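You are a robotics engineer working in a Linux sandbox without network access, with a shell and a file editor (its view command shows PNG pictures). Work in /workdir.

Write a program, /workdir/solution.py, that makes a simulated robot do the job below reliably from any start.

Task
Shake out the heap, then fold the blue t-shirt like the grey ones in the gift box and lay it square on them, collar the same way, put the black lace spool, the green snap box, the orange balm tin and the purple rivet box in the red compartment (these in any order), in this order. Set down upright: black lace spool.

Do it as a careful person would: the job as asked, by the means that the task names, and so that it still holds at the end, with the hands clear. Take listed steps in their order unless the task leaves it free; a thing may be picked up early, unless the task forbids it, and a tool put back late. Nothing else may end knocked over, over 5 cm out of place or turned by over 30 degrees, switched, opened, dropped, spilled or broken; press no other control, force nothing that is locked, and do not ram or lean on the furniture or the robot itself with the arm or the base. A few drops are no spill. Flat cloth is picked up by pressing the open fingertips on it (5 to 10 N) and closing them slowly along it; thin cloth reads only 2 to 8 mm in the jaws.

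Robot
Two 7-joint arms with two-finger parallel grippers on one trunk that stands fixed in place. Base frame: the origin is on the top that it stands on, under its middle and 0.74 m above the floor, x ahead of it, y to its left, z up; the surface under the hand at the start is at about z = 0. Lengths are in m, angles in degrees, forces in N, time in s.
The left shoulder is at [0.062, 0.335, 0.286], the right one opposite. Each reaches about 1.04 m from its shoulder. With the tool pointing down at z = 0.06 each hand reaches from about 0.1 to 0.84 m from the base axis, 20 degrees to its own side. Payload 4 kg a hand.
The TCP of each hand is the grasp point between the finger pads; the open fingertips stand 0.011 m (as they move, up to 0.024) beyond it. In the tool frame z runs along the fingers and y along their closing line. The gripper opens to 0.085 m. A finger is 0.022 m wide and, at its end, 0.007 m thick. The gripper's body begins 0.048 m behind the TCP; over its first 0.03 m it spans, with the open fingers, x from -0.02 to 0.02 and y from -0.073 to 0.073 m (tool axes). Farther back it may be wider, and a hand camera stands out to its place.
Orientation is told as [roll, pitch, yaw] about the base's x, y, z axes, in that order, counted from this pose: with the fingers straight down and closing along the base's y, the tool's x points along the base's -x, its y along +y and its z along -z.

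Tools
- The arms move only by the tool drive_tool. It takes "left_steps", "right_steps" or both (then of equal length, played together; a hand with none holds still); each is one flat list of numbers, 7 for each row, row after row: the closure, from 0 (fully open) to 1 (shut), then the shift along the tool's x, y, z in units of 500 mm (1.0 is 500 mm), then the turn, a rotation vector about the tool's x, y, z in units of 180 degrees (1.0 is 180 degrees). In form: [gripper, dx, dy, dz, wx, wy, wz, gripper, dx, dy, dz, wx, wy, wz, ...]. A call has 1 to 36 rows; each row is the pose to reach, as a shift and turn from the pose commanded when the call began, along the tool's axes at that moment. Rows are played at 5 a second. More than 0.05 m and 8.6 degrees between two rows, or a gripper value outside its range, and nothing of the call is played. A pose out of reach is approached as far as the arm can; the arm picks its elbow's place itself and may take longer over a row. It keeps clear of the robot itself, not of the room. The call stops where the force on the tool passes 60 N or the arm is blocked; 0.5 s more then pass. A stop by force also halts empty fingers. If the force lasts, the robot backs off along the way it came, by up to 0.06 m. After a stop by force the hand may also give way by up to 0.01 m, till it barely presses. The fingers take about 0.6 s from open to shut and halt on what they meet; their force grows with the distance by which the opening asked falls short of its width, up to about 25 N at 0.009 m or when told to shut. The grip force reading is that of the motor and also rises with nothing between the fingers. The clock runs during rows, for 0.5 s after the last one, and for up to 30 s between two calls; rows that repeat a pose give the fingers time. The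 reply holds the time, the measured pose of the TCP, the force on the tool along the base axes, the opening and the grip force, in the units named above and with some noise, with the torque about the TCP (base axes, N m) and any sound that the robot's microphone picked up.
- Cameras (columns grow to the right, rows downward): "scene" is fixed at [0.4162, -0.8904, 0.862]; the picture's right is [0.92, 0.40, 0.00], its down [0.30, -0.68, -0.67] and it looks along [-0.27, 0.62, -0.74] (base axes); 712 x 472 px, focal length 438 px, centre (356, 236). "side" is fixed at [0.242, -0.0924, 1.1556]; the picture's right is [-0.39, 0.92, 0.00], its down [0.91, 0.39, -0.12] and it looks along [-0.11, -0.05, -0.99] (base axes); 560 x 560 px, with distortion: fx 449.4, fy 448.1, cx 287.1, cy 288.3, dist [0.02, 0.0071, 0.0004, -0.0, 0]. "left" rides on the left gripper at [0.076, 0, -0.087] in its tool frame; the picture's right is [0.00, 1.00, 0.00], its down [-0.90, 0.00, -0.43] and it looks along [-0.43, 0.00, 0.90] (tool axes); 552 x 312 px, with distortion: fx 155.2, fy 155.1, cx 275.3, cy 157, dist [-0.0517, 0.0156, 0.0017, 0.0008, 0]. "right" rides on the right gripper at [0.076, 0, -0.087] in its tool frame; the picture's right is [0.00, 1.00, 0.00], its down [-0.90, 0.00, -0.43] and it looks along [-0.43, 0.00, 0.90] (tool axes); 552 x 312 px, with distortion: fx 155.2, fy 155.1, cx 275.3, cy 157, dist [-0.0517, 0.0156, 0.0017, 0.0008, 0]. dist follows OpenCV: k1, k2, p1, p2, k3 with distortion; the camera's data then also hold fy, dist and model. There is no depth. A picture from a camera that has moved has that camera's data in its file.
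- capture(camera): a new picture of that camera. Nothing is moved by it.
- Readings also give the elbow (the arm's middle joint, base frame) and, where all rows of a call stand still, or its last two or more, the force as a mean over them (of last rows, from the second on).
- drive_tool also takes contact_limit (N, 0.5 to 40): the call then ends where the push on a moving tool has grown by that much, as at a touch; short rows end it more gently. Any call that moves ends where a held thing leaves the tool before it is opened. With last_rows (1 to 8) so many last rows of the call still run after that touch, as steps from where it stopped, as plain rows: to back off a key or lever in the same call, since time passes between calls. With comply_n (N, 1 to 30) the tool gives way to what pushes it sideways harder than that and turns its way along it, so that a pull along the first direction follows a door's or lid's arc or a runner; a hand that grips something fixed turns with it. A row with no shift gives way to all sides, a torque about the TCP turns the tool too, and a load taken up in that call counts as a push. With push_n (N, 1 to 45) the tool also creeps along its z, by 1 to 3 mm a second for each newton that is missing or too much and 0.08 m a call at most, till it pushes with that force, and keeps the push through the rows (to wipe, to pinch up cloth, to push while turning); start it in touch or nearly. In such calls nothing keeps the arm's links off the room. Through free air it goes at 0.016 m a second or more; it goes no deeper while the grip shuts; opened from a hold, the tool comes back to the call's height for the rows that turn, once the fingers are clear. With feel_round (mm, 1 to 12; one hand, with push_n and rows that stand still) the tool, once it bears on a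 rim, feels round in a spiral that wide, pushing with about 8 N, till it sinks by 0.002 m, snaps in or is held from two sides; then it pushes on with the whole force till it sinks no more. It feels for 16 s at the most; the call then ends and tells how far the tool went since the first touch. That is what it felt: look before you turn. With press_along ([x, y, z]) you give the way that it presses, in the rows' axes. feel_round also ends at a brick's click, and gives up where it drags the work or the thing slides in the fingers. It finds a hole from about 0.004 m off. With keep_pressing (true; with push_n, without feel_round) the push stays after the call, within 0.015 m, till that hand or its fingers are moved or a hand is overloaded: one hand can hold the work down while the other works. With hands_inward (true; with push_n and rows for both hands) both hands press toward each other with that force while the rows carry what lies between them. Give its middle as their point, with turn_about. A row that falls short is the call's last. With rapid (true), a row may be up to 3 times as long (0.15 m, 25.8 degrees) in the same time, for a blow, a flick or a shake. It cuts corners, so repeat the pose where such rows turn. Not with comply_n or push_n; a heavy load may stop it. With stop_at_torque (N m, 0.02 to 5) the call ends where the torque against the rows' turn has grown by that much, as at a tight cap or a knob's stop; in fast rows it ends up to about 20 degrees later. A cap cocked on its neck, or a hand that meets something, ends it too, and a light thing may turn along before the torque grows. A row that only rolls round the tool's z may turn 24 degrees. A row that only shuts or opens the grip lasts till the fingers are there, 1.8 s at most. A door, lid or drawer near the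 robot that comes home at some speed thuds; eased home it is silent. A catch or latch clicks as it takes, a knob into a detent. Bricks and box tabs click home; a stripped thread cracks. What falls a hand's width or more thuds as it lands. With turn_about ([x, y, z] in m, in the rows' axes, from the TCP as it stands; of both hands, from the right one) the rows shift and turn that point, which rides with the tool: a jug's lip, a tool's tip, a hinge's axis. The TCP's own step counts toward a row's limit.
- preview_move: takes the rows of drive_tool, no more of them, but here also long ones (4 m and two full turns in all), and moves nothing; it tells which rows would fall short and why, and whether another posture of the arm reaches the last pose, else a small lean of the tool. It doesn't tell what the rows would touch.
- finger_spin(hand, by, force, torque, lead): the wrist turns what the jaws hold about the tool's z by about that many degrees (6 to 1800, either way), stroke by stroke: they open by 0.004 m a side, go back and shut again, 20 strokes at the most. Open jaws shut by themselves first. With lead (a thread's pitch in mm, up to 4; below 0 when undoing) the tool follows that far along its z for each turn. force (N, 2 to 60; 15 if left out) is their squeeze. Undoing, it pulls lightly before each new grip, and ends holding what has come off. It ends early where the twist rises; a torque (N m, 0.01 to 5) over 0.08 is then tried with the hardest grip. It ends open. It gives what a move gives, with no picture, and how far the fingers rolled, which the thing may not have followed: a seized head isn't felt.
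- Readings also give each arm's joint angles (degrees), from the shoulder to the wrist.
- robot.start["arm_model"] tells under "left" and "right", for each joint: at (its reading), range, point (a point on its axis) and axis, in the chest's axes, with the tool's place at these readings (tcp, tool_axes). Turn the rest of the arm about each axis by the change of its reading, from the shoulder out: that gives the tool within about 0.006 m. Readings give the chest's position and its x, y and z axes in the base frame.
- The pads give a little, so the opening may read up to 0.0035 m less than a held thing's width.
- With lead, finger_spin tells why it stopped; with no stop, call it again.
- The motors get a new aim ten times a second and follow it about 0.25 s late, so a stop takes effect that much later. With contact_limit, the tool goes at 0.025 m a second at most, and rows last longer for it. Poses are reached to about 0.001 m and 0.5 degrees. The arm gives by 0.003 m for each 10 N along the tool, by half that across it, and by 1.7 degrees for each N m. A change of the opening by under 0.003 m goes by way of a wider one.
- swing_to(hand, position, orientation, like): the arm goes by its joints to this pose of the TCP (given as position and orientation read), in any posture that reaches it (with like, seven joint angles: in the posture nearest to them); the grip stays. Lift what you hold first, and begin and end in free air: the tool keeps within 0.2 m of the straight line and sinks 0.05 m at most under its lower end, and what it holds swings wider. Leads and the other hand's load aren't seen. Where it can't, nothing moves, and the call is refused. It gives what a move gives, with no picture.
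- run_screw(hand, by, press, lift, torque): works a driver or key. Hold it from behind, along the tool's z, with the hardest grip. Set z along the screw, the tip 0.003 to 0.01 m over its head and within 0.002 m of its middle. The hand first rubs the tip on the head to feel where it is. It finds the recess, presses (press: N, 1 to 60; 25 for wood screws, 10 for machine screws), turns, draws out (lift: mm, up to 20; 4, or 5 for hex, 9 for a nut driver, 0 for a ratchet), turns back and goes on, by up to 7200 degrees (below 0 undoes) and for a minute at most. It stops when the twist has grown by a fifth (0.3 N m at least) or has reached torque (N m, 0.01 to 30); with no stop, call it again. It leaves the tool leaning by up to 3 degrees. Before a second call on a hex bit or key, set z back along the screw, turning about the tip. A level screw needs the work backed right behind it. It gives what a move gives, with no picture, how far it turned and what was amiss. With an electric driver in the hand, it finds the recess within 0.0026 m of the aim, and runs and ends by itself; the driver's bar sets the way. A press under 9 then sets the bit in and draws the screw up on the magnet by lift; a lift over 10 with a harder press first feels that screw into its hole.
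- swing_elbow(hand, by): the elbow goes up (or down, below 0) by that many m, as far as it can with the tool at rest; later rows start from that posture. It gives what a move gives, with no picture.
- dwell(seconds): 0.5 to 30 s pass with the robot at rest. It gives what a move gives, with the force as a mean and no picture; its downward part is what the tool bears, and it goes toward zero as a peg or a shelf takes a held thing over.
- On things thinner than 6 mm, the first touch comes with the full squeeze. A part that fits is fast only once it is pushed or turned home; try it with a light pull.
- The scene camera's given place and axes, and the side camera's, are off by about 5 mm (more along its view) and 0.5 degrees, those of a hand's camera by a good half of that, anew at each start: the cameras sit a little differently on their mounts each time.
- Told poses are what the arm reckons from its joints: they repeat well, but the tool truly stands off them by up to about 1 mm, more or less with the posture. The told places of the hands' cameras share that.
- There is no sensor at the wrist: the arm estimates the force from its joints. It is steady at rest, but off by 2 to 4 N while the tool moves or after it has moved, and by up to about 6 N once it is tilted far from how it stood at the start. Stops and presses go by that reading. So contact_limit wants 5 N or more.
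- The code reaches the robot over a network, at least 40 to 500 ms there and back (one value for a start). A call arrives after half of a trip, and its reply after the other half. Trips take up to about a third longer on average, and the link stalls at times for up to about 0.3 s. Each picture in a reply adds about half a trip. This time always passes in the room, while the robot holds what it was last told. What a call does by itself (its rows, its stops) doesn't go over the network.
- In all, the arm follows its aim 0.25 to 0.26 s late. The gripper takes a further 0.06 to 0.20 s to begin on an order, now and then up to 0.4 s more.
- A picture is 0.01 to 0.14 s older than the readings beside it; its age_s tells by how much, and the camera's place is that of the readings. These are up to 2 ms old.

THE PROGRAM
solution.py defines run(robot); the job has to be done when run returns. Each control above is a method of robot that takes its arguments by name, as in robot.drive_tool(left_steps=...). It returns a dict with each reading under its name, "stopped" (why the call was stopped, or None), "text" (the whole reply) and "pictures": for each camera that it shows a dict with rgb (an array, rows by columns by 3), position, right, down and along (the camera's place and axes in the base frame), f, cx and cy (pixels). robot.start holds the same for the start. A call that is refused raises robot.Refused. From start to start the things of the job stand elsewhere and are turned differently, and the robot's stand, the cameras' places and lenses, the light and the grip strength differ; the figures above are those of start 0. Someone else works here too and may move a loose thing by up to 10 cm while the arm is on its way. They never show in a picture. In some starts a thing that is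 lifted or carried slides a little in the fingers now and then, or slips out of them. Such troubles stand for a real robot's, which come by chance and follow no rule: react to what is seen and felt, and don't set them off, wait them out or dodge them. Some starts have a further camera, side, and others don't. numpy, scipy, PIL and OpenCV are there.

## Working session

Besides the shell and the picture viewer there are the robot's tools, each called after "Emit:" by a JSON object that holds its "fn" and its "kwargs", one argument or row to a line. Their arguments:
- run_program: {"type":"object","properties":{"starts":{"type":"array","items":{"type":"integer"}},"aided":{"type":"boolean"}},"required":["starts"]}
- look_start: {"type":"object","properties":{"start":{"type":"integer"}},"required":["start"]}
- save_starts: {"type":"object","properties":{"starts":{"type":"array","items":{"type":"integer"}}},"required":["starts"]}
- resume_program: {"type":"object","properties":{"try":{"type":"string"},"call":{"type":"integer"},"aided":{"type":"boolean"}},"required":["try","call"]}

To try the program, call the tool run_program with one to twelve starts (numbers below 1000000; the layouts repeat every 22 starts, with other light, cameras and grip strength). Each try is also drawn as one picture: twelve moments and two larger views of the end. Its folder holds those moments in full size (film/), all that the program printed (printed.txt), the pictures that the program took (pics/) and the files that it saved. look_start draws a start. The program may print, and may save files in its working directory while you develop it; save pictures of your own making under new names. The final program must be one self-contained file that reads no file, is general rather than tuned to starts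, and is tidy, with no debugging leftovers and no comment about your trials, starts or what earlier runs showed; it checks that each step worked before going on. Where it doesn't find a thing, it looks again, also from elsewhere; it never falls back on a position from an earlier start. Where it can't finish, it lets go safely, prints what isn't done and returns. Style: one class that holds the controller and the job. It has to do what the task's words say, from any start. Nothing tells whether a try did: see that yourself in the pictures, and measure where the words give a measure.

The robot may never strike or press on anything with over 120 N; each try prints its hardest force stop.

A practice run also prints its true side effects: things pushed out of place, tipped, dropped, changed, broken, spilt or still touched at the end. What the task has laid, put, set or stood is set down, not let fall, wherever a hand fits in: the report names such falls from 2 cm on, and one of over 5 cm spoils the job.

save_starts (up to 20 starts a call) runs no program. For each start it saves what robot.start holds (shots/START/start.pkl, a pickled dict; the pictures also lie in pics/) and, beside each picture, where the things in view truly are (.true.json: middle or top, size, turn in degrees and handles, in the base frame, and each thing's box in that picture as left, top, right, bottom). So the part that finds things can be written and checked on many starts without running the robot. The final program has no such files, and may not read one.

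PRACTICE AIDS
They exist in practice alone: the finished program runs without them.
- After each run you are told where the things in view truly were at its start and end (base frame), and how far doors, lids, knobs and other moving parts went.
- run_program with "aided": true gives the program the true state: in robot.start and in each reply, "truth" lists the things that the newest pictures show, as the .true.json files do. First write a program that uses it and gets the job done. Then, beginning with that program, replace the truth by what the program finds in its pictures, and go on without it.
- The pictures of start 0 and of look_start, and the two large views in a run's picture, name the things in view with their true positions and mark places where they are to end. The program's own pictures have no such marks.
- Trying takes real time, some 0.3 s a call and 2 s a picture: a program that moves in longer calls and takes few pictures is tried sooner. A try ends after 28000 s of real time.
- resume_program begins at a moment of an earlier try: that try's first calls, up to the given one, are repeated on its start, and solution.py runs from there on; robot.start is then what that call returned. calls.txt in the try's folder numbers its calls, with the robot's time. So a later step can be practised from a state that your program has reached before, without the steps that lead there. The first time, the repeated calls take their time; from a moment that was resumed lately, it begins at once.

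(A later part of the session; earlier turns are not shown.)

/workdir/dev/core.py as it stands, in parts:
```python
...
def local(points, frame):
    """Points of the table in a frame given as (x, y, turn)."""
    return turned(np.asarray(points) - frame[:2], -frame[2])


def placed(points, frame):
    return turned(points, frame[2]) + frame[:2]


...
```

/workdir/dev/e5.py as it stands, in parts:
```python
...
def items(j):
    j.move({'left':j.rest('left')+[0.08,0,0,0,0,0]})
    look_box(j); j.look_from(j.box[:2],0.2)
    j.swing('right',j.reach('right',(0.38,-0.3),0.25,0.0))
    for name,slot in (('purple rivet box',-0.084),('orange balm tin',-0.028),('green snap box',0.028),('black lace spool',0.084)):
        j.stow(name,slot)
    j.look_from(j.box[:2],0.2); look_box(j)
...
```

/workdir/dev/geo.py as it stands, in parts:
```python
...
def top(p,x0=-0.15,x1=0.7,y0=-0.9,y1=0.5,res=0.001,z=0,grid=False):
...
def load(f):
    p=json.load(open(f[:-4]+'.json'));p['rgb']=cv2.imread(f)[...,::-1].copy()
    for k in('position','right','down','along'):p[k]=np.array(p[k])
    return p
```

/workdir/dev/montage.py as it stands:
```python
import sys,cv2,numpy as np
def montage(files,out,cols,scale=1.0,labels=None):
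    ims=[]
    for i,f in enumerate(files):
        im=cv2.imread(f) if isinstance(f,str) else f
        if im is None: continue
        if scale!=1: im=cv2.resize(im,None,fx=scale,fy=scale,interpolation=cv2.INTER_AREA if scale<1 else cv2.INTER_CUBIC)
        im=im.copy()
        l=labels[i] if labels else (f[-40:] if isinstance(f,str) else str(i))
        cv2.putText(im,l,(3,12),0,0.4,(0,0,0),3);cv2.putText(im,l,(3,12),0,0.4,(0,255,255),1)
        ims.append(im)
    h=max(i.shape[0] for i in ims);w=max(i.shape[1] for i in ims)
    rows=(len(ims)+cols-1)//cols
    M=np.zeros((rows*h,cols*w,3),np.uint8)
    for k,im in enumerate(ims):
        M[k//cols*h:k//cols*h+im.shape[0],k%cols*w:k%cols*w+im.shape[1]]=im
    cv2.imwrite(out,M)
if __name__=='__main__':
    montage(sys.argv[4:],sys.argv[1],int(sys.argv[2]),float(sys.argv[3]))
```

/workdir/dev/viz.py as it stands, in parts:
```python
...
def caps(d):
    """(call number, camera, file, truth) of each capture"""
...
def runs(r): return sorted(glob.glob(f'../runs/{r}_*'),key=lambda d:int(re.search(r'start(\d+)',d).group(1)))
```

Emit:
{"fn": "run_program", "kwargs": {
  "starts": [22,23,24,25,26,27,28,29,30,31,32,33],
  "aided": true
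}}

```text
start 22: the program ran to its end; ended at 492 s after 152 calls; force stops 0; side effects: none; picture: runs/009_start22/film.png
truly, at the start (base frame, m): blue t-shirt middle [0.143, -0.165, 0.03], its own corners (two of the hem, then the upper outer ends) [[0.069, -0.196, 0.002], [0.152, -0.194, 0.005], [0.186, -0.239, 0.001], [0.045, -0.128, 0.001]], the middle of its top edge [0.235, -0.123, 0.009], 18% lying open; black lace spool middle [0.055, 0.185, 0.029], turned -90.0 degrees; red compartment top [0.273, -0.534, 0.004], turned -76.0 degrees; green snap box middle [0.127, 0.185, 0.022], turned -90.0 degrees; orange balm tin middle [0.199, 0.185, 0.021], turned -90.0 degrees; purple rivet box middle [0.271, 0.185, 0.022], turned -90.0 degrees; gift tray middle [0.163, 0.185, 0.007], turned -90.0 degrees
truly, at the end (base frame, m): blue t-shirt middle [0.443, -0.158, 0.004], its own corners (two of the hem, then the upper outer ends) [[0.262, 0.089, 0.009], [0.597, 0.091, 0.015], [0.699, -0.28, 0.008], [0.263, -0.305, 0.003]], the middle of its top edge [0.448, -0.371, 0.002], 93% lying open; black lace spool middle [0.055, 0.185, 0.029], turned -90.0 degrees; red compartment top [0.273, -0.534, 0.004], turned -76.0 degrees; green snap box middle [0.127, 0.185, 0.022], turned -90.0 degrees; orange balm tin middle [0.199, 0.185, 0.021], turned -90.0 degrees; purple rivet box middle [0.271, 0.185, 0.022], turned -90.0 degrees; gift tray middle [0.163, 0.185, 0.007], turned -90.0 degrees

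start 23: the program ran to its end; ended at 633 s after 272 calls; force stops 0; side effects: none; picture: runs/009_start23/film.png
truly, at the start (base frame, m): blue t-shirt middle [0.154, -0.157, 0.03], its own corners (two of the hem, then the upper outer ends) [[0.233, -0.144, 0.002], [0.152, -0.127, 0.005], [0.13, -0.074, 0.001], [0.241, -0.216, 0.001]], the middle of its top edge [0.054, -0.174, 0.009], 17% lying open; black lace spool middle [0.055, 0.185, 0.029], turned -90.0 degrees; red compartment top [0.318, -0.587, 0.004], turned -89.0 degrees; green snap box middle [0.127, 0.185, 0.022], turned -90.0 degrees; orange balm tin middle [0.199, 0.185, 0.021], turned -90.0 degrees; purple rivet box middle [0.271, 0.185, 0.022], turned -90.0 degrees
truly, at the end (base frame, m): blue t-shirt middle [0.146, -0.576, 0.062], its own corners (two of the hem, then the upper outer ends) [[0.249, -0.497, 0.049], [0.212, -0.61, 0.065], [0.172, -0.62, 0.081], [0.198, -0.544, 0.068]], the middle of its top edge [0.265, -0.567, 0.036], 24% lying open; black lace spool middle [0.323, -0.496, 0.029], turned -91.0 degrees; red compartment top [0.322, -0.584, 0.004], turned -90.0 degrees; green snap box middle [0.322, -0.557, 0.022], turned -90.0 degrees; orange balm tin middle [0.311, -0.626, 0.021], turned -92.0 degrees; purple rivet box middle [0.329, -0.665, 0.022], turned -89.0 degrees; folded grey t-shirt middle [0.139, -0.585, 0.035], turned -89.0 degrees; folded grey t-shirt middle [0.141, -0.584, 0.014], turned -90.0 degrees; cream gift box middle [0.177, -0.586, 0.015], turned -90.0 degrees

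start 24: the program ran to its end; ended at 536 s after 226 calls; force stops 0; side effects: none; picture: runs/009_start24/film.png
truly, at the start (base frame, m): blue t-shirt middle [0.142, -0.157, 0.03], its own corners (two of the hem, then the upper outer ends) [[0.086, -0.1, 0.002], [0.118, -0.176, 0.005], [0.088, -0.225, 0.001], [0.139, -0.052, 0.001]], the middle of its top edge [0.214, -0.228, 0.009], 18% lying open; black lace spool middle [0.055, 0.185, 0.029], turned -90.0 degrees; red compartment top [0.294, -0.616, 0.004], turned -108.0 degrees; green snap box middle [0.127, 0.185, 0.022], turned -90.0 degrees; orange balm tin middle [0.199, 0.185, 0.021], turned -90.0 degrees; purple rivet box middle [0.271, 0.185, 0.022], turned -90.0 degrees; gift tray middle [0.163, 0.185, 0.007], turned -90.0 degrees
truly, at the end (base frame, m): blue t-shirt middle [0.122, -0.558, 0.063], its own corners (two of the hem, then the upper outer ends) [[0.244, -0.547, 0.05], [0.186, -0.585, 0.063], [0.167, -0.566, 0.069], [0.194, -0.527, 0.07]], the middle of its top edge [0.236, -0.603, 0.041], 22% lying open; black lace spool middle [0.321, -0.536, 0.029], turned -107.0 degrees; red compartment top [0.295, -0.615, 0.004], turned -108.0 degrees; green snap box middle [0.304, -0.592, 0.022], turned -108.0 degrees; orange balm tin middle [0.286, -0.645, 0.021], turned -108.0 degrees; purple rivet box middle [0.268, -0.697, 0.022], turned -108.0 degrees; folded grey t-shirt middle [0.121, -0.558, 0.035], turned -107.0 degrees; folded grey t-shirt middle [0.122, -0.561, 0.014], turned -108.0 degrees; cream gift box middle [0.157, -0.571, 0.015], turned -108.0 degrees

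start 25: the program ran to its end; ended at 486 s after 216 calls; force stops 0; side effects: none; picture: runs/009_start25/film.png
truly, at the start (base frame, m): blue t-shirt middle [0.152, -0.155, 0.03], its own corners (two of the hem, then the upper outer ends) [[0.218, -0.109, 0.002], [0.137, -0.128, 0.005], [0.094, -0.091, 0.001], [0.256, -0.17, 0.001]], the middle of its top edge [0.07, -0.214, 0.009], 18% lying open; black lace spool middle [0.055, 0.185, 0.029], turned -90.0 degrees; red compartment top [0.305, -0.552, 0.004], turned -94.0 degrees; green snap box middle [0.127, 0.185, 0.022], turned -90.0 degrees; orange balm tin middle [0.199, 0.185, 0.021], turned -90.0 degrees; purple rivet box middle [0.271, 0.185, 0.022], turned -90.0 degrees; gift tray middle [0.163, 0.185, 0.007], turned -90.0 degrees
truly, at the end (base frame, m): blue t-shirt middle [0.118, -0.542, 0.061], its own corners (two of the hem, then the upper outer ends) [[0.234, -0.494, 0.05], [0.2, -0.593, 0.056], [0.154, -0.587, 0.078], [0.176, -0.56, 0.058]], the middle of its top edge [0.243, -0.548, 0.039], 26% lying open; black lace spool middle [0.307, -0.468, 0.029], turned -93.0 degrees; red compartment top [0.3, -0.552, 0.004], turned -94.0 degrees; green snap box middle [0.305, -0.526, 0.022], turned -93.0 degrees; orange balm tin middle [0.301, -0.584, 0.021], turned -94.0 degrees; purple rivet box middle [0.293, -0.637, 0.022], turned -94.0 degrees; folded grey t-shirt middle [0.117, -0.538, 0.035], turned -94.0 degrees; folded grey t-shirt middle [0.118, -0.541, 0.014], turned -94.0 degrees; cream gift box middle [0.156, -0.542, 0.015], turned -94.0 degrees

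start 26: the program ran to its end; ended at 563 s after 244 calls; force stops 0; side effects: none; picture: runs/009_start26/film.png
truly, at the start (base frame, m): blue t-shirt middle [0.152, -0.155, 0.03], its own corners (two of the hem, then the upper outer ends) [[0.22, -0.111, 0.002], [0.138, -0.128, 0.005], [0.097, -0.088, 0.001], [0.255, -0.174, 0.001]], the middle of its top edge [0.068, -0.211, 0.009], 18% lying open; black lace spool middle [0.055, 0.185, 0.029], turned -90.0 degrees; red compartment top [0.307, -0.58, 0.004], turned -87.0 degrees; green snap box middle [0.127, 0.185, 0.022], turned -90.0 degrees; orange balm tin middle [0.199, 0.185, 0.021], turned -90.0 degrees; purple rivet box middle [0.271, 0.185, 0.022], turned -90.0 degrees; gift tray middle [0.163, 0.185, 0.007], turned -90.0 degrees
truly, at the end (base frame, m): blue t-shirt middle [0.148, -0.591, 0.059], its own corners (two of the hem, then the upper outer ends) [[0.243, -0.504, 0.05], [0.227, -0.638, 0.057], [0.205, -0.675, 0.072], [0.226, -0.554, 0.055]], the middle of its top edge [0.266, -0.612, 0.026], 29% lying open; black lace spool middle [0.315, -0.497, 0.029], turned -87.0 degrees; red compartment top [0.315, -0.582, 0.004], turned -87.0 degrees; green snap box middle [0.319, -0.556, 0.022], turned -86.0 degrees; orange balm tin middle [0.322, -0.612, 0.023], turned -174.0 degrees; purple rivet box middle [0.331, -0.664, 0.022], turned -86.0 degrees; folded grey t-shirt middle [0.132, -0.592, 0.035], turned -86.0 degrees; folded grey t-shirt middle [0.137, -0.588, 0.014], turned -87.0 degrees; cream gift box middle [0.17, -0.591, 0.015], turned -87.0 degrees

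start 27: the program ran to its end; ended at 534 s after 229 calls; force stops 0; side effects: none; picture: runs/009_start27/film.png
truly, at the start (base frame, m): blue t-shirt middle [0.154, -0.157, 0.03], its own corners (two of the hem, then the upper outer ends) [[0.234, -0.151, 0.002], [0.155, -0.127, 0.005], [0.137, -0.073, 0.001], [0.236, -0.223, 0.001]], the middle of its top edge [0.053, -0.167, 0.009], 17% lying open; black lace spool middle [0.055, 0.185, 0.029], turned -90.0 degrees; red compartment top [0.294, -0.592, 0.004], turned -95.0 degrees; green snap box middle [0.127, 0.185, 0.022], turned -90.0 degrees; orange balm tin middle [0.199, 0.185, 0.021], turned -90.0 degrees; purple rivet box middle [0.271, 0.185, 0.022], turned -90.0 degrees
truly, at the end (base frame, m): blue t-shirt middle [0.12, -0.576, 0.06], its own corners (two of the hem, then the upper outer ends) [[0.235, -0.528, 0.052], [0.215, -0.634, 0.052], [0.146, -0.678, 0.05], [0.19, -0.522, 0.068]], the middle of its top edge [0.234, -0.594, 0.038], 25% lying open; black lace spool middle [0.296, -0.501, 0.029], turned -94.0 degrees; red compartment top [0.293, -0.591, 0.004], turned -94.0 degrees; green snap box middle [0.293, -0.56, 0.022], turned -95.0 degrees; orange balm tin middle [0.294, -0.616, 0.021], turned -93.0 degrees; purple rivet box middle [0.289, -0.672, 0.022], turned -94.0 degrees; folded grey t-shirt middle [0.11, -0.576, 0.035], turned -94.0 degrees; folded grey t-shirt middle [0.112, -0.579, 0.014], turned -95.0 degrees; cream gift box middle [0.149, -0.58, 0.015], turned -94.0 degrees

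start 28: the program ran to its end; ended at 525 s after 218 calls; force stops 0; side effects: none; picture: runs/009_start28/film.png
truly, at the start (base frame, m): blue t-shirt middle [0.154, -0.157, 0.03], its own corners (two of the hem, then the upper outer ends) [[0.234, -0.148, 0.002], [0.153, -0.127, 0.005], [0.133, -0.073, 0.001], [0.238, -0.219, 0.001]], the middle of its top edge [0.054, -0.171, 0.009], 17% lying open; black lace spool middle [0.055, 0.185, 0.029], turned -90.0 degrees; red compartment top [0.311, -0.612, 0.004], turned -104.0 degrees; green snap box middle [0.127, 0.185, 0.022], turned -90.0 degrees; orange balm tin middle [0.199, 0.185, 0.021], turned -90.0 degrees; purple rivet box middle [0.271, 0.185, 0.022], turned -90.0 degrees; gift tray middle [0.163, 0.185, 0.007], turned -90.0 degrees
truly, at the end (base frame, m): blue t-shirt middle [0.13, -0.567, 0.061], its own corners (two of the hem, then the upper outer ends) [[0.248, -0.534, 0.05], [0.202, -0.619, 0.061], [0.164, -0.632, 0.059], [0.185, -0.546, 0.065]], the middle of its top edge [0.253, -0.583, 0.039], 25% lying open; black lace spool middle [0.329, -0.527, 0.029], turned -110.0 degrees; red compartment top [0.308, -0.609, 0.004], turned -103.0 degrees; green snap box middle [0.314, -0.584, 0.022], turned -103.0 degrees; orange balm tin middle [0.303, -0.638, 0.021], turned -108.0 degrees; purple rivet box middle [0.286, -0.692, 0.022], turned -104.0 degrees; folded grey t-shirt middle [0.129, -0.566, 0.035], turned -103.0 degrees; folded grey t-shirt middle [0.131, -0.572, 0.014], turned -104.0 degrees; cream gift box middle [0.167, -0.576, 0.015], turned -103.0 degrees

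start 29: the program ran to its end; ended at 644 s after 272 calls; force stops 0; side effects: none; picture: runs/009_start29/film.png
truly, at the start (base frame, m): blue t-shirt middle [0.15, -0.154, 0.03], its own corners (two of the hem, then the upper outer ends) [[0.197, -0.089, 0.002], [0.127, -0.133, 0.005], [0.074, -0.112, 0.001], [0.253, -0.134, 0.001]], the middle of its top edge [0.092, -0.237, 0.009], 18% lying open; black lace spool middle [0.055, 0.185, 0.029], turned -90.0 degrees; red compartment top [0.287, -0.581, 0.004], turned -98.0 degrees; green snap box middle [0.127, 0.185, 0.022], turned -90.0 degrees; orange balm tin middle [0.199, 0.185, 0.021], turned -90.0 degrees; purple rivet box middle [0.271, 0.185, 0.022], turned -90.0 degrees; gift tray middle [0.163, 0.185, 0.007], turned -90.0 degrees
truly, at the end (base frame, m): blue t-shirt middle [0.101, -0.546, 0.062], its own corners (two of the hem, then the upper outer ends) [[0.189, -0.51, 0.052], [0.163, -0.597, 0.053], [0.138, -0.554, 0.066], [0.163, -0.528, 0.06]], the middle of its top edge [0.225, -0.559, 0.038], 26% lying open; black lace spool middle [0.298, -0.494, 0.029], turned 150.0 degrees; red compartment top [0.282, -0.58, 0.004], turned -99.0 degrees; green snap box middle [0.285, -0.551, 0.022], turned -99.0 degrees; orange balm tin middle [0.276, -0.61, 0.021], turned -100.0 degrees; purple rivet box middle [0.265, -0.664, 0.022], turned -100.0 degrees; folded grey t-shirt middle [0.1, -0.55, 0.035], turned -99.0 degrees; folded grey t-shirt middle [0.102, -0.557, 0.014], turned -99.0 degrees; cream gift box middle [0.139, -0.557, 0.015], turned -99.0 degrees

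start 30: the program ran to its end; ended at 654 s after 259 calls; force stops 0; side effects: none; picture: runs/009_start30/film.png
truly, at the start (base frame, m): blue t-shirt middle [0.15, -0.154, 0.03], its own corners (two of the hem, then the upper outer ends) [[0.198, -0.089, 0.002], [0.127, -0.133, 0.005], [0.075, -0.111, 0.001], [0.253, -0.135, 0.001]], the middle of its top edge [0.091, -0.236, 0.009], 18% lying open; black lace spool middle [0.055, 0.185, 0.029], turned -90.0 degrees; red compartment top [0.283, -0.575, 0.004], turned -96.0 degrees; green snap box middle [0.127, 0.185, 0.022], turned -90.0 degrees; orange balm tin middle [0.199, 0.185, 0.021], turned -90.0 degrees; purple rivet box middle [0.271, 0.185, 0.022], turned -90.0 degrees
truly, at the end (base frame, m): blue t-shirt middle [0.103, -0.557, 0.06], its own corners (two of the hem, then the upper outer ends) [[0.225, -0.498, 0.054], [0.188, -0.645, 0.06], [0.12, -0.623, 0.058], [0.172, -0.536, 0.068]], the middle of its top edge [0.217, -0.583, 0.046], 26% lying open; black lace spool middle [0.29, -0.492, 0.029], turned -97.0 degrees; red compartment top [0.282, -0.574, 0.004], turned -96.0 degrees; green snap box middle [0.283, -0.548, 0.022], turned -96.0 degrees; orange balm tin middle [0.279, -0.608, 0.021], turned -96.0 degrees; purple rivet box middle [0.272, -0.661, 0.022], turned -96.0 degrees; folded grey t-shirt middle [0.1, -0.553, 0.035], turned -96.0 degrees; folded grey t-shirt middle [0.101, -0.557, 0.014], turned -97.0 degrees; cream gift box middle [0.138, -0.558, 0.015], turned -96.0 degrees

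start 31: the program ran to its end; ended at 537 s after 220 calls; force stops 0; side effects: none; picture: runs/009_start31/film.png
truly, at the start (base frame, m): blue t-shirt middle [0.142, -0.157, 0.03], its own corners (two of the hem, then the upper outer ends) [[0.089, -0.097, 0.002], [0.117, -0.175, 0.005], [0.085, -0.222, 0.001], [0.145, -0.052, 0.001]], the middle of its top edge [0.211, -0.231, 0.009], 18% lying open; black lace spool middle [0.055, 0.185, 0.029], turned -90.0 degrees; red compartment top [0.31, -0.542, 0.004], turned -78.0 degrees; green snap box middle [0.127, 0.185, 0.022], turned -90.0 degrees; orange balm tin middle [0.199, 0.185, 0.021], turned -90.0 degrees; purple rivet box middle [0.271, 0.185, 0.022], turned -90.0 degrees
truly, at the end (base frame, m): blue t-shirt middle [0.13, -0.575, 0.06], its own corners (two of the hem, then the upper outer ends) [[0.213, -0.473, 0.047], [0.227, -0.619, 0.048], [0.187, -0.632, 0.07], [0.209, -0.572, 0.062]], the middle of its top edge [0.258, -0.566, 0.038], 28% lying open; black lace spool middle [0.298, -0.457, 0.029], turned -79.0 degrees; red compartment top [0.31, -0.542, 0.004], turned -79.0 degrees; green snap box middle [0.311, -0.514, 0.022], turned -79.0 degrees; orange balm tin middle [0.321, -0.571, 0.021], turned -80.0 degrees; purple rivet box middle [0.328, -0.624, 0.022], turned -79.0 degrees; folded grey t-shirt middle [0.129, -0.577, 0.035], turned -78.0 degrees; folded grey t-shirt middle [0.134, -0.57, 0.014], turned -79.0 degrees; cream gift box middle [0.167, -0.57, 0.015], turned -79.0 degrees

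start 32: the program ran to its end; ended at 572 s after 234 calls; force stops 0; side effects: none; picture: runs/009_start32/film.png
truly, at the start (base frame, m): blue t-shirt middle [0.152, -0.155, 0.03], its own corners (two of the hem, then the upper outer ends) [[0.221, -0.113, 0.002], [0.139, -0.127, 0.005], [0.098, -0.087, 0.001], [0.255, -0.176, 0.001]], the middle of its top edge [0.067, -0.209, 0.009], 18% lying open; black lace spool middle [0.055, 0.185, 0.029], turned -90.0 degrees; red compartment top [0.312, -0.549, 0.004], turned -76.0 degrees; green snap box middle [0.127, 0.185, 0.022], turned -90.0 degrees; orange balm tin middle [0.199, 0.185, 0.021], turned -90.0 degrees; purple rivet box middle [0.271, 0.185, 0.022], turned -90.0 degrees; gift tray middle [0.163, 0.185, 0.007], turned -90.0 degrees
truly, at the end (base frame, m): blue t-shirt middle [0.142, -0.587, 0.06], its own corners (two of the hem, then the upper outer ends) [[0.22, -0.531, 0.049], [0.23, -0.664, 0.052], [0.238, -0.634, 0.047], [0.181, -0.575, 0.063]], the middle of its top edge [0.262, -0.534, 0.029], 28% lying open; black lace spool middle [0.296, -0.464, 0.029], turned -76.0 degrees; red compartment top [0.312, -0.549, 0.004], turned -76.0 degrees; green snap box middle [0.311, -0.52, 0.022], turned -76.0 degrees; orange balm tin middle [0.321, -0.577, 0.021], turned -75.0 degrees; purple rivet box middle [0.335, -0.631, 0.022], turned -75.0 degrees; folded grey t-shirt middle [0.133, -0.593, 0.035], turned -75.0 degrees; folded grey t-shirt middle [0.137, -0.587, 0.014], turned -76.0 degrees; cream gift box middle [0.171, -0.585, 0.015], turned -76.0 degrees

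start 33: the program ran to its end; ended at 813 s after 311 calls; force stops 0; side effects: none; picture: runs/009_start33/film.png
truly, at the start (base frame, m): blue t-shirt middle [0.143, -0.156, 0.03], its own corners (two of the hem, then the upper outer ends) [[0.101, -0.087, 0.002], [0.115, -0.169, 0.005], [0.075, -0.209, 0.001], [0.165, -0.053, 0.001]], the middle of its top edge [0.197, -0.241, 0.009], 17% lying open; black lace spool middle [0.055, 0.185, 0.029], turned -90.0 degrees; red compartment top [0.27, -0.574, 0.004], turned -89.0 degrees; green snap box middle [0.127, 0.185, 0.022], turned -90.0 degrees; orange balm tin middle [0.199, 0.185, 0.021], turned -90.0 degrees; purple rivet box middle [0.271, 0.185, 0.022], turned -90.0 degrees; gift tray middle [0.163, 0.185, 0.007], turned -90.0 degrees
truly, at the end (base frame, m): blue t-shirt middle [0.099, -0.583, 0.062], its own corners (two of the hem, then the upper outer ends) [[0.212, -0.54, 0.044], [0.191, -0.636, 0.055], [0.139, -0.625, 0.072], [0.148, -0.629, 0.068]], the middle of its top edge [0.218, -0.586, 0.042], 24% lying open; black lace spool middle [0.274, -0.492, 0.029], turned -89.0 degrees; red compartment top [0.274, -0.576, 0.004], turned -88.0 degrees; green snap box middle [0.275, -0.55, 0.022], turned -89.0 degrees; orange balm tin middle [0.279, -0.608, 0.021], turned -77.0 degrees; purple rivet box middle [0.28, -0.661, 0.022], turned -89.0 degrees; folded grey t-shirt middle [0.091, -0.58, 0.035], turned -88.0 degrees; folded grey t-shirt middle [0.095, -0.578, 0.014], turned -89.0 degrees; cream gift box middle [0.129, -0.58, 0.015], turned -88.0 degrees
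```

```bash
cd /workdir/dev; for s in $(seq 22 33); do echo "== $s: $(grep -c '^STATE' ../runs/009_start$s/log.txt) states; $(grep -hE '^(VARIANT|FOLDED|PILE|NEAT|NOT THERE|NO FOLD|REFUSED|.*Trouble)' ../runs/009_start$s/log.txt | tr '\n' ';' | cut -c1-420)"; done; cat sheet.py; python3 sheet.py 009 pile 6 0.9 0.15 0.56 -0.74 -0.38
```

```text
== 22: 8 states; VARIANT 0.028 0.019;    raise Trouble("the shirt could not be spread flat");<run_path>.Trouble: the shirt could not be spread flat;
== 23: 4 states; VARIANT 0.024 0.012;FOLDED [0.463, -0.246, -83.5] [0.234, 0.194] 0.009;PILE [-0.007, -0.012] -2.0 [0.236, 0.189] 0.005;NEAT True;
== 24: 3 states; VARIANT 0.028 0.019;FOLDED [0.469, -0.28, -84.5] [0.235, 0.17] 0.006;PILE [-0.0, -0.002] -3.0 [0.246, 0.173] 0.008;NEAT False;    raise Trouble("the shirt could not be folded neatly");<run_path>.Trouble: the shirt could not be folded neatly;
== 25: 4 states; VARIANT 0.024 0.012;FOLDED [0.428, -0.259, -89.0] [0.236, 0.188] 0.004;PILE [-0.002, 0.001] 0.0 [0.24, 0.192] 0.01;NEAT True;
== 26: 3 states; VARIANT 0.028 0.012;FOLDED [0.42, -0.237, -89.5] [0.24, 0.204] 0.01;PILE [-0.016, -0.003] 0.0 [0.242, 0.231] 0.011;PILE [-0.012, -0.006] 1.0 [0.24, 0.229] 0.012;NEAT False;    raise Trouble("the shirt could not be folded neatly");<run_path>.Trouble: the shirt could not be folded neatly;
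== 27: 4 states; VARIANT 0.028 0.012;FOLDED [0.438, -0.248, -90.0] [0.231, 0.181] 0.008;PILE [-0.007, -0.003] 0.5 [0.233, 0.195] 0.007;NEAT True;
== 28: 3 states; VARIANT 0.024 0.012;FOLDED [0.441, -0.265, -87.5] [0.233, 0.187] 0.009;PILE [-0.004, -0.002] -4.0 [0.237, 0.183] 0.008;NEAT True;
== 29: 6 states; VARIANT 0.028 0.012;FOLDED [0.457, -0.252, -90.0] [0.237, 0.191] 0.007;PILE [0.0, -0.002] -1.0 [0.241, 0.195] 0.006;NEAT True;
== 30: 5 states; VARIANT 0.028 0.012;FOLDED [0.426, -0.277, -90.0] [0.233, 0.201] 0.005;PILE [-0.004, 0.0] 1.5 [0.233, 0.213] 0.011;NEAT True;
== 31: 3 states; VARIANT 0.028 0.012;FOLDED [0.428, -0.249, -90.0] [0.23, 0.201] 0.004;PILE [-0.004, -0.007] 0.0 [0.245, 0.208] 0.009;NEAT True;
== 32: 3 states; VARIANT 0.024 0.012;FOLDED [0.444, -0.245, -88.0] [0.24, 0.202] 0.01;PILE [-0.012, -0.003] -2.0 [0.249, 0.212] 0.013;NEAT False;    raise Trouble("the shirt could not be folded neatly");<run_path>.Trouble: the shirt could not be folded neatly;
== 33: 7 states; VARIANT 0.024 0.019;FOLDED [0.435, -0.263, -92.0] [0.24, 0.174] 0.007;PILE [-0.009, -0.001] 3.0 [0.236, 0.188] 0.009;NEAT True;
import sys,glob,cv2,re,numpy as np
from montage import montage
# usage: sheet.py run pattern cols scale x0 x1 y0 y1 [starts]
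run,pat,cols,scale=sys.argv[1],sys.argv[2],int(sys.argv[3]),float(sys.argv[4]);x0,x1,y0,y1=map(float,sys.argv[5:9])
only=sys.argv[9].split(',') if len(sys.argv)>9 else None
L=[];N=[]
for d in sorted(glob.glob(f'../runs/{run}_*'),key=lambda d:int(re.search(r'start(\d+)',d).group(1))):
    s=re.search(r'start(\d+)',d).group(1)
    if only and s not in only: continue
    for f in sorted(glob.glob(d+'/v*.jpg')):
        if not re.search(pat,f.split('/')[-1]): continue
        im=cv2.imread(f);L.append(im[int((0.72-x1)*1000):int((0.72-x0)*1000),int((0.42-y1)*1000):int((0.42-y0)*1000)]);N.append(s+' '+f.split('/')[-1][1:-4])
montage(L,'m1.png',cols,scale,N);print(len(L))
12
```

View /workdir/dev/m1.png

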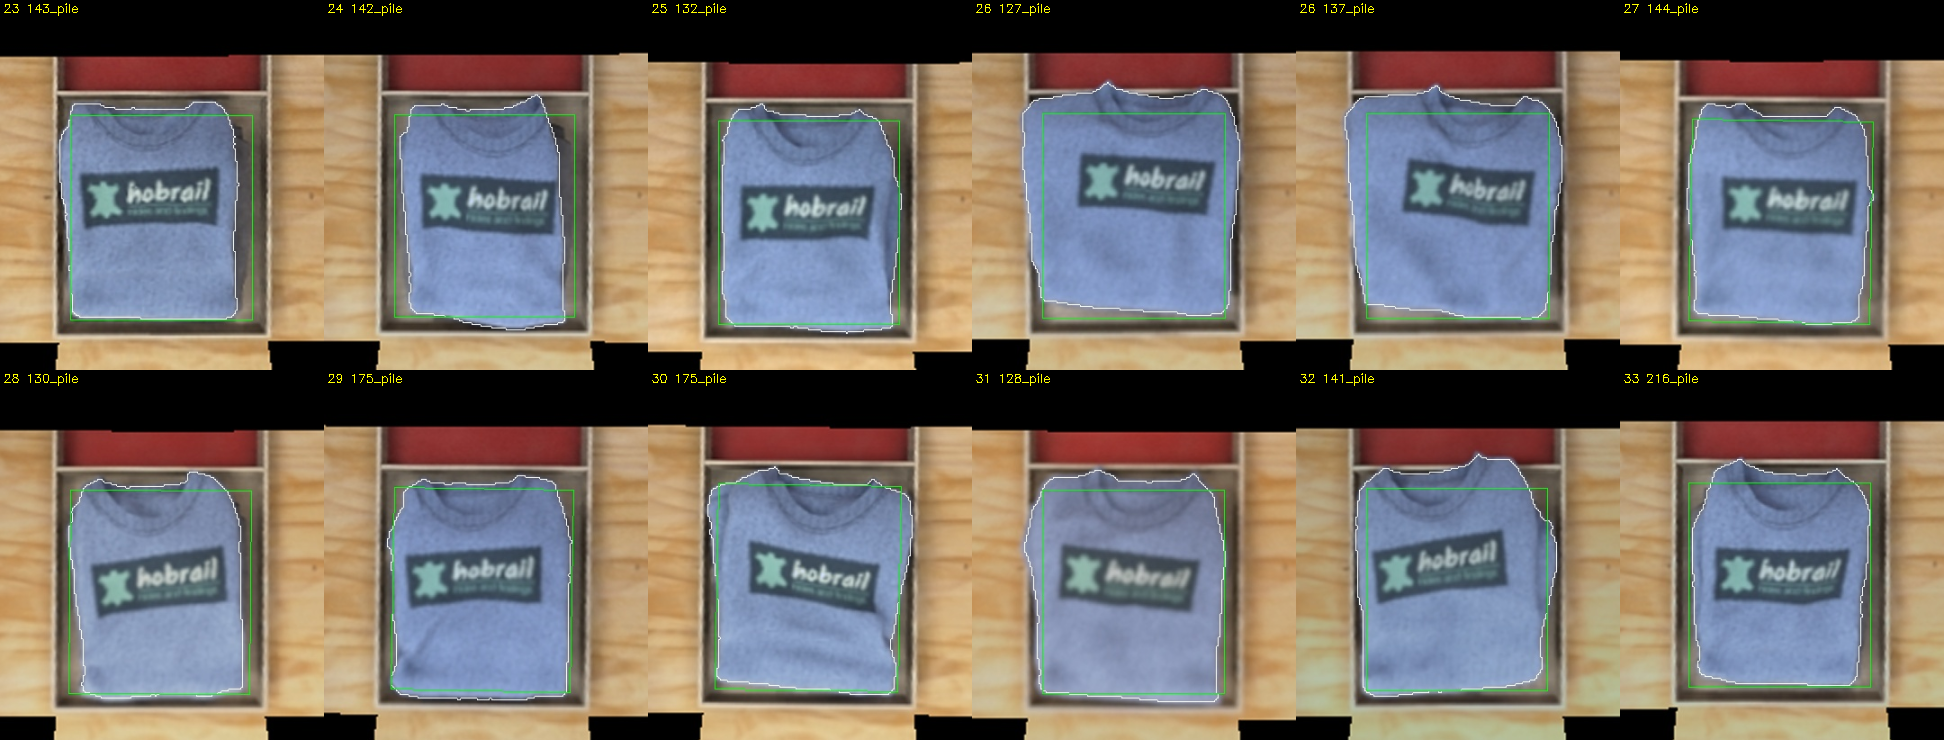

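```bash
cd /workdir/dev; cat > t29.py <<'E'
import sys
from viz import *
for d in runs(sys.argv[1]):
    L=[l for l in open(d+'/log.txt') if l.startswith('TRUTH')]
    if not L: continue
    T=eval(L[-1][6:])
    if not T: continue
    b=[t for t in T if t['name']=='blue t-shirt'][0];g=[t for t in T if 'grey' in t['name']][0]
    fr=[*g['middle'][:2],g['turn']+90] if 'turn' in g else None
    if d.endswith(sys.argv[2] if len(sys.argv)>2 else 'x'): print(b,g)
    print(d[-7:],{k:v for k,v in b.items() if k in('size','top_z','lies_open','turn')})
E
python3 t29.py 009 23; ls ../runs/009_start23/film
```

```text
{'name': 'blue t-shirt', 'centre': [0.146, -0.576, 0.062], 'corners': [[0.04, -0.665, 0.068], [0.265, -0.652, 0.043], [0.267, -0.484, 0.049], [0.038, -0.493, 0.067]], 'top_z': 0.093, 'own_corners': [[0.249, -0.497, 0.049], [0.212, -0.61, 0.065], [0.172, -0.62, 0.081], [0.198, -0.544, 0.068]], 'lies_open': 0.24, 'neck': [0.265, -0.567, 0.036]} {'name': 'folded grey t-shirt', 'centre': [0.139, -0.585, 0.035], 'size': [0.215, 0.244, 0.021], 'yaw': -89.0, 'tilt': 0, 'foot_top_z': [0.025, 0.045]}
start23 {'top_z': 0.093, 'lies_open': 0.24}
start24 {'top_z': 0.088, 'lies_open': 0.22}
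start25 {'top_z': 0.088, 'lies_open': 0.26}
start26 {'top_z': 0.083, 'lies_open': 0.29}
start27 {'top_z': 0.082, 'lies_open': 0.25}
start28 {'top_z': 0.086, 'lies_open': 0.25}
start29 {'top_z': 0.086, 'lies_open': 0.26}
start30 {'top_z': 0.085, 'lies_open': 0.26}
start31 {'top_z': 0.083, 'lies_open': 0.28}
start32 {'top_z': 0.086, 'lies_open': 0.28}
start33 {'top_z': 0.087, 'lies_open': 0.24}
00_0s.png
01_31s.png
02_77s.png
03_110s.png
04_147s.png
05_193s.png
06_282s.png
07_325s.png
08_380s.png
09_405s.png
10_551s.png
11_633s.png
```

View /workdir/runs/009_start23/film.png

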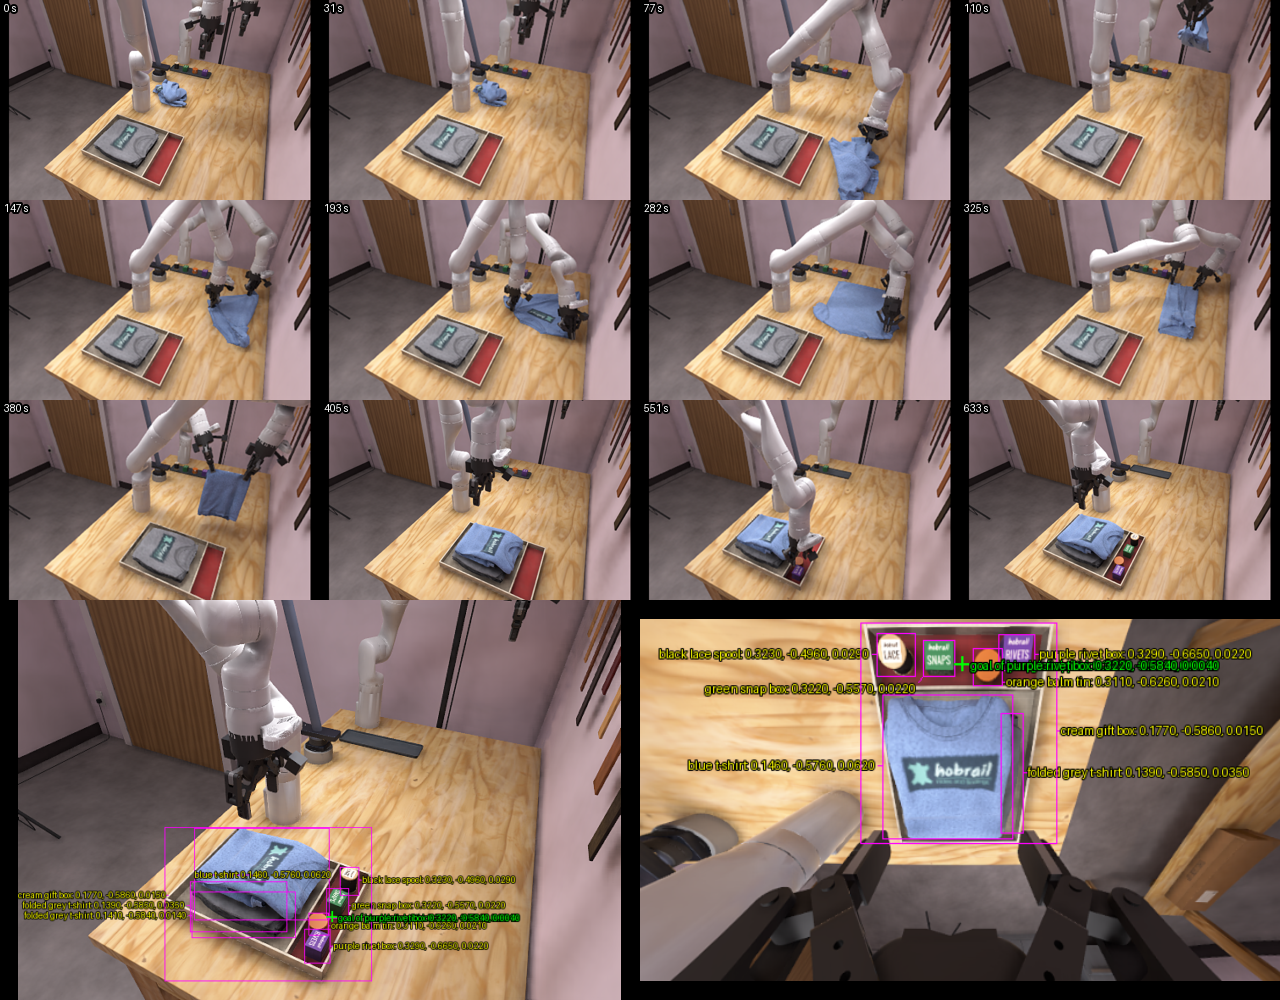

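```bash
cd /workdir/dev; cat > t29.py <<'E'
import sys
from viz import *
ims=[]
for d in runs(sys.argv[1]):
    L=[l for l in open(d+'/log.txt') if l.startswith('TRUTH')]
    if not L: continue
    T=eval(L[-1][6:])
    if not T: continue
    b=[t for t in T if t['name']=='blue t-shirt'][0];G=sorted([t for t in T if 'grey' in t['name']],key=lambda t:-t['centre'][2]);g=G[0]
    fr=np.array([*g['centre'][:2],g['yaw']+90]);mm=lambda p:(1000*C.local(np.array(p)[...,:2],fr)).round().astype(int).tolist()
    print(d[-2:],[t['size'][:2] for t in G],'top',b['top_z'],'corners',mm(b['corners']),'neck',mm(b['neck']),'own',mm(b['own_corners']),'mid',mm(b['centre']))
E
python3 t29.py 009 | tr -d ' '; cat > t30.py <<'E'
from viz import *
import json,geo
ims=[]
for s in (23,25,28,31):
    d=f'../runs/009_start{s}';c=caps(d);cs={x[0]:x for x in c};log=open(d+'/log.txt').read()
    m=re.search(r'#(\d+) cap.*\nBOX',log);p=load(cs[int(m.group(1))][2])
    T=[t for f in glob.glob(f'../shots/{s}/pics/*scene.true.json') for t in json.load(open(f))]
    if T and isinstance(T[0],str): T=json.load(open(glob.glob(f'../shots/{s}/pics/*scene.true.json')[0]))['things']
    g=sorted([t for t in T if 'grey' in t['name']],key=lambda t:-t['centre'][2])[0];x,y=g['centre'][:2]
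    im=geo.top(p,x-0.16,x+0.16,y-0.16,y+0.16,0.0007,0.04)
    R=C.placed(C.RECTANGLE*g['size'][1::-1],np.array([x,y,g['yaw']+90]))
    cv2.polylines(im,[(((x+0.16,y+0.16)-R)/0.0007)[:,::-1].astype(np.int32)],True,(0,255,0),1);ims.append(im)
montage(ims,'m1.png',4)
E
python3 t30.py
```

```text
23[[0.215,0.244],[0.215,0.244]]top0.093corners[[-100,-78],[125,-69],[130,99],[-99,94]]neck[126,16]own[[112,86],[73,-26],[32,-36],[60,40]]mid[7,9]
24[[0.215,0.244],[0.215,0.244]]top0.088corners[[139,-64],[126,81],[-97,79],[-109,-86]]neck[123,-9]own[[114,46],[70,-7],[46,6],[61,51]]mid[1,0]
25[[0.215,0.244],[0.215,0.244]]top0.088corners[[136,-61],[128,80],[-103,86],[-110,-91]]neck[126,-1]own[[114,52],[87,-49],[40,-46],[60,-18]]mid[1,-4]
26[[0.215,0.244],[0.215,0.244]]top0.083corners[[130,-97],[136,103],[-87,100],[-110,-88]]neck[132,-29]own[[117,80],[92,-53],[67,-88],[96,31]]mid[16,0]
27[[0.215,0.244],[0.215,0.244]]top0.082corners[[123,-90],[134,80],[-90,95],[-101,-87]]neck[125,-9]own[[121,57],[109,-51],[43,-99],[76,59]]mid[10,1]
28[[0.215,0.244],[0.215,0.244]]top0.086corners[[124,-66],[121,84],[-105,82],[-101,-90]]neck[125,11]own[[109,58],[83,-35],[49,-56],[50,32]]mid[1,-1]
29[[0.215,0.244],[0.215,0.244]]top0.086corners[[121,-80],[134,69],[-107,84],[-105,-89]]neck[125,11]own[[82,53],[70,-37],[38,2],[59,32]]mid[0,4]
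30[[0.215,0.244],[0.215,0.244]]top0.085corners[[103,-108],[108,108],[-96,93],[-106,-95]]neck[119,-18]own[[119,68],[97,-82],[27,-68],[70,24]]mid[3,-4]
31[[0.215,0.244],[0.215,0.244]]top0.083corners[[-112,-89],[137,-72],[122,101],[-102,97]]neck[128,-16]own[[104,84],[87,-61],[45,-66],[79,-12]]mid[1,2]
32[[0.215,0.244],[0.215,0.244]]top0.086corners[[-93,-85],[150,-65],[132,94],[-99,101]]neck[140,24]own[[100,37],[75,-94],[91,-67],[51,5]]mid[10,3]
33[[0.215,0.244],[0.215,0.244]]top0.087corners[[112,-88],[130,70],[-92,86],[-98,-80]]neck[127,-10]own[[122,36],[98,-59],[46,-47],[55,-51]]mid[8,-3]Traceback (most recent call last):
  File "/workdir/dev/t30.py", line 9, in <module>
    g=sorted([t for t in T if 'grey' in t['name']],key=lambda t:-t['centre'][2])[0];x,y=g['centre'][:2]
      ~~~~~~~~~~~~~~~~~~~~~~~~~~~~~~~~~~~~~~~~~~~~~~~~~~~~~~~~~~~~~~~~~~~~~~~~~~^^^
IndexError: list index out of range
```

View /workdir/dev/m1.png

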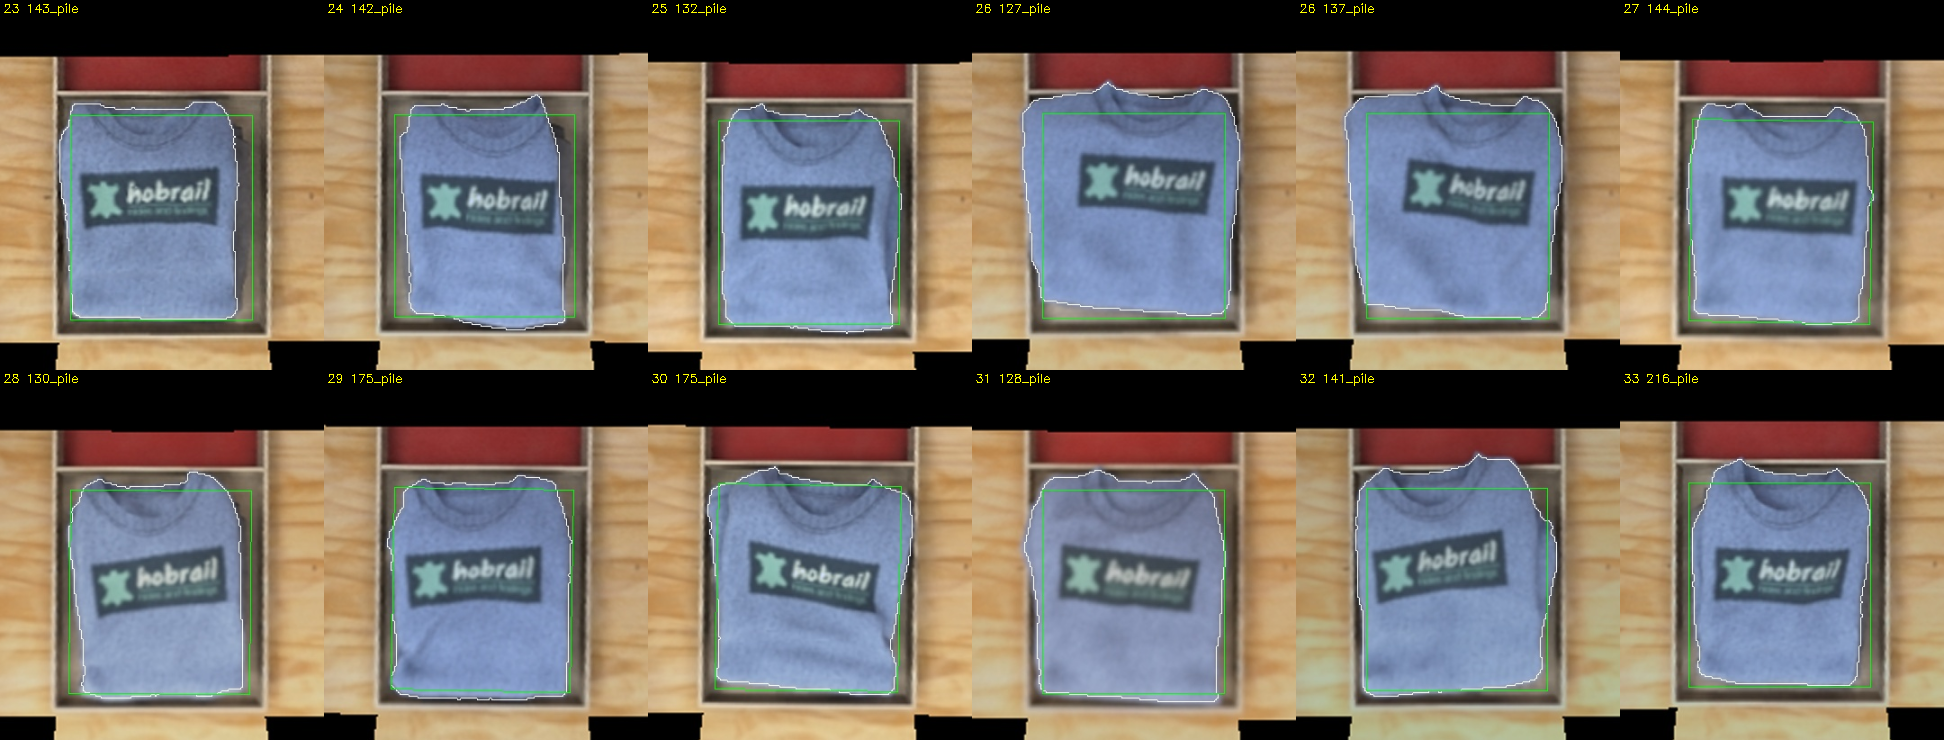

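```bash
cd /workdir/dev; cat > t30.py <<'E'
from viz import *
import json,geo
ims=[]
for s in (23,25,28,31):
    d=f'../runs/009_start{s}';c=caps(d);cs={x[0]:x for x in c};log=open(d+'/log.txt').read()
    ms=list(re.finditer(r'#(\d+) cap.*\nBOX (.*)',log));m=ms[2];p=load(cs[int(m.group(1))][2])
    B=lambda m:[np.array(x) for x in eval(m.group(2).replace('] [','],['))]
    box,_,pile,size=B(m);boxE,_,pileE,_=B(ms[-1])
    T=eval([l for l in log.split('\n') if l.startswith('TRUTH')][-1][6:])
    g=sorted([t for t in T if 'grey' in t['name']],key=lambda t:-t['centre'][2])[0];r=[t for t in T if 'red' in t['name']][0]
    rb=np.array([*r.get('centre',r.get('top'))[:2],r['yaw']+90])
    rel=C.local(g['centre'][:2],rb);print(rel.round(4),C.local(pile[:2],box).round(4),(boxE-rb).round(4),size)
    x,y=C.placed(rel,box)
    im=geo.top(p,x-0.16,x+0.16,y-0.16,y+0.16,0.0007,0.04)
    R=C.placed(C.RECTANGLE*g['size'][1::-1],np.array([x,y,box[2]]))
    cv2.polylines(im,[(((x+0.16,y+0.16)-R)/0.0007)[:,::-1].astype(np.int32)],True,(0,255,0),1);ims.append(im)
montage(ims,'m1.png',4)
E
python3 t30.py
```

```text
[-0.183 -0.001] [-0.183  0.   ] [0.003 0.003 0.   ] [0.227 0.202]
[-0.1835  0.0012] [-0.182  0.001] [0.    0.    0.424] [0.226 0.201]
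[-0.1841  0.0016] [-0.182  0.001] [ 0.     0.    -0.134] [0.226 0.201]
[-0.1844  0.0002] [-0.184  0.   ] [ 0.003  0.004 -0.249] [0.226 0.202]
```

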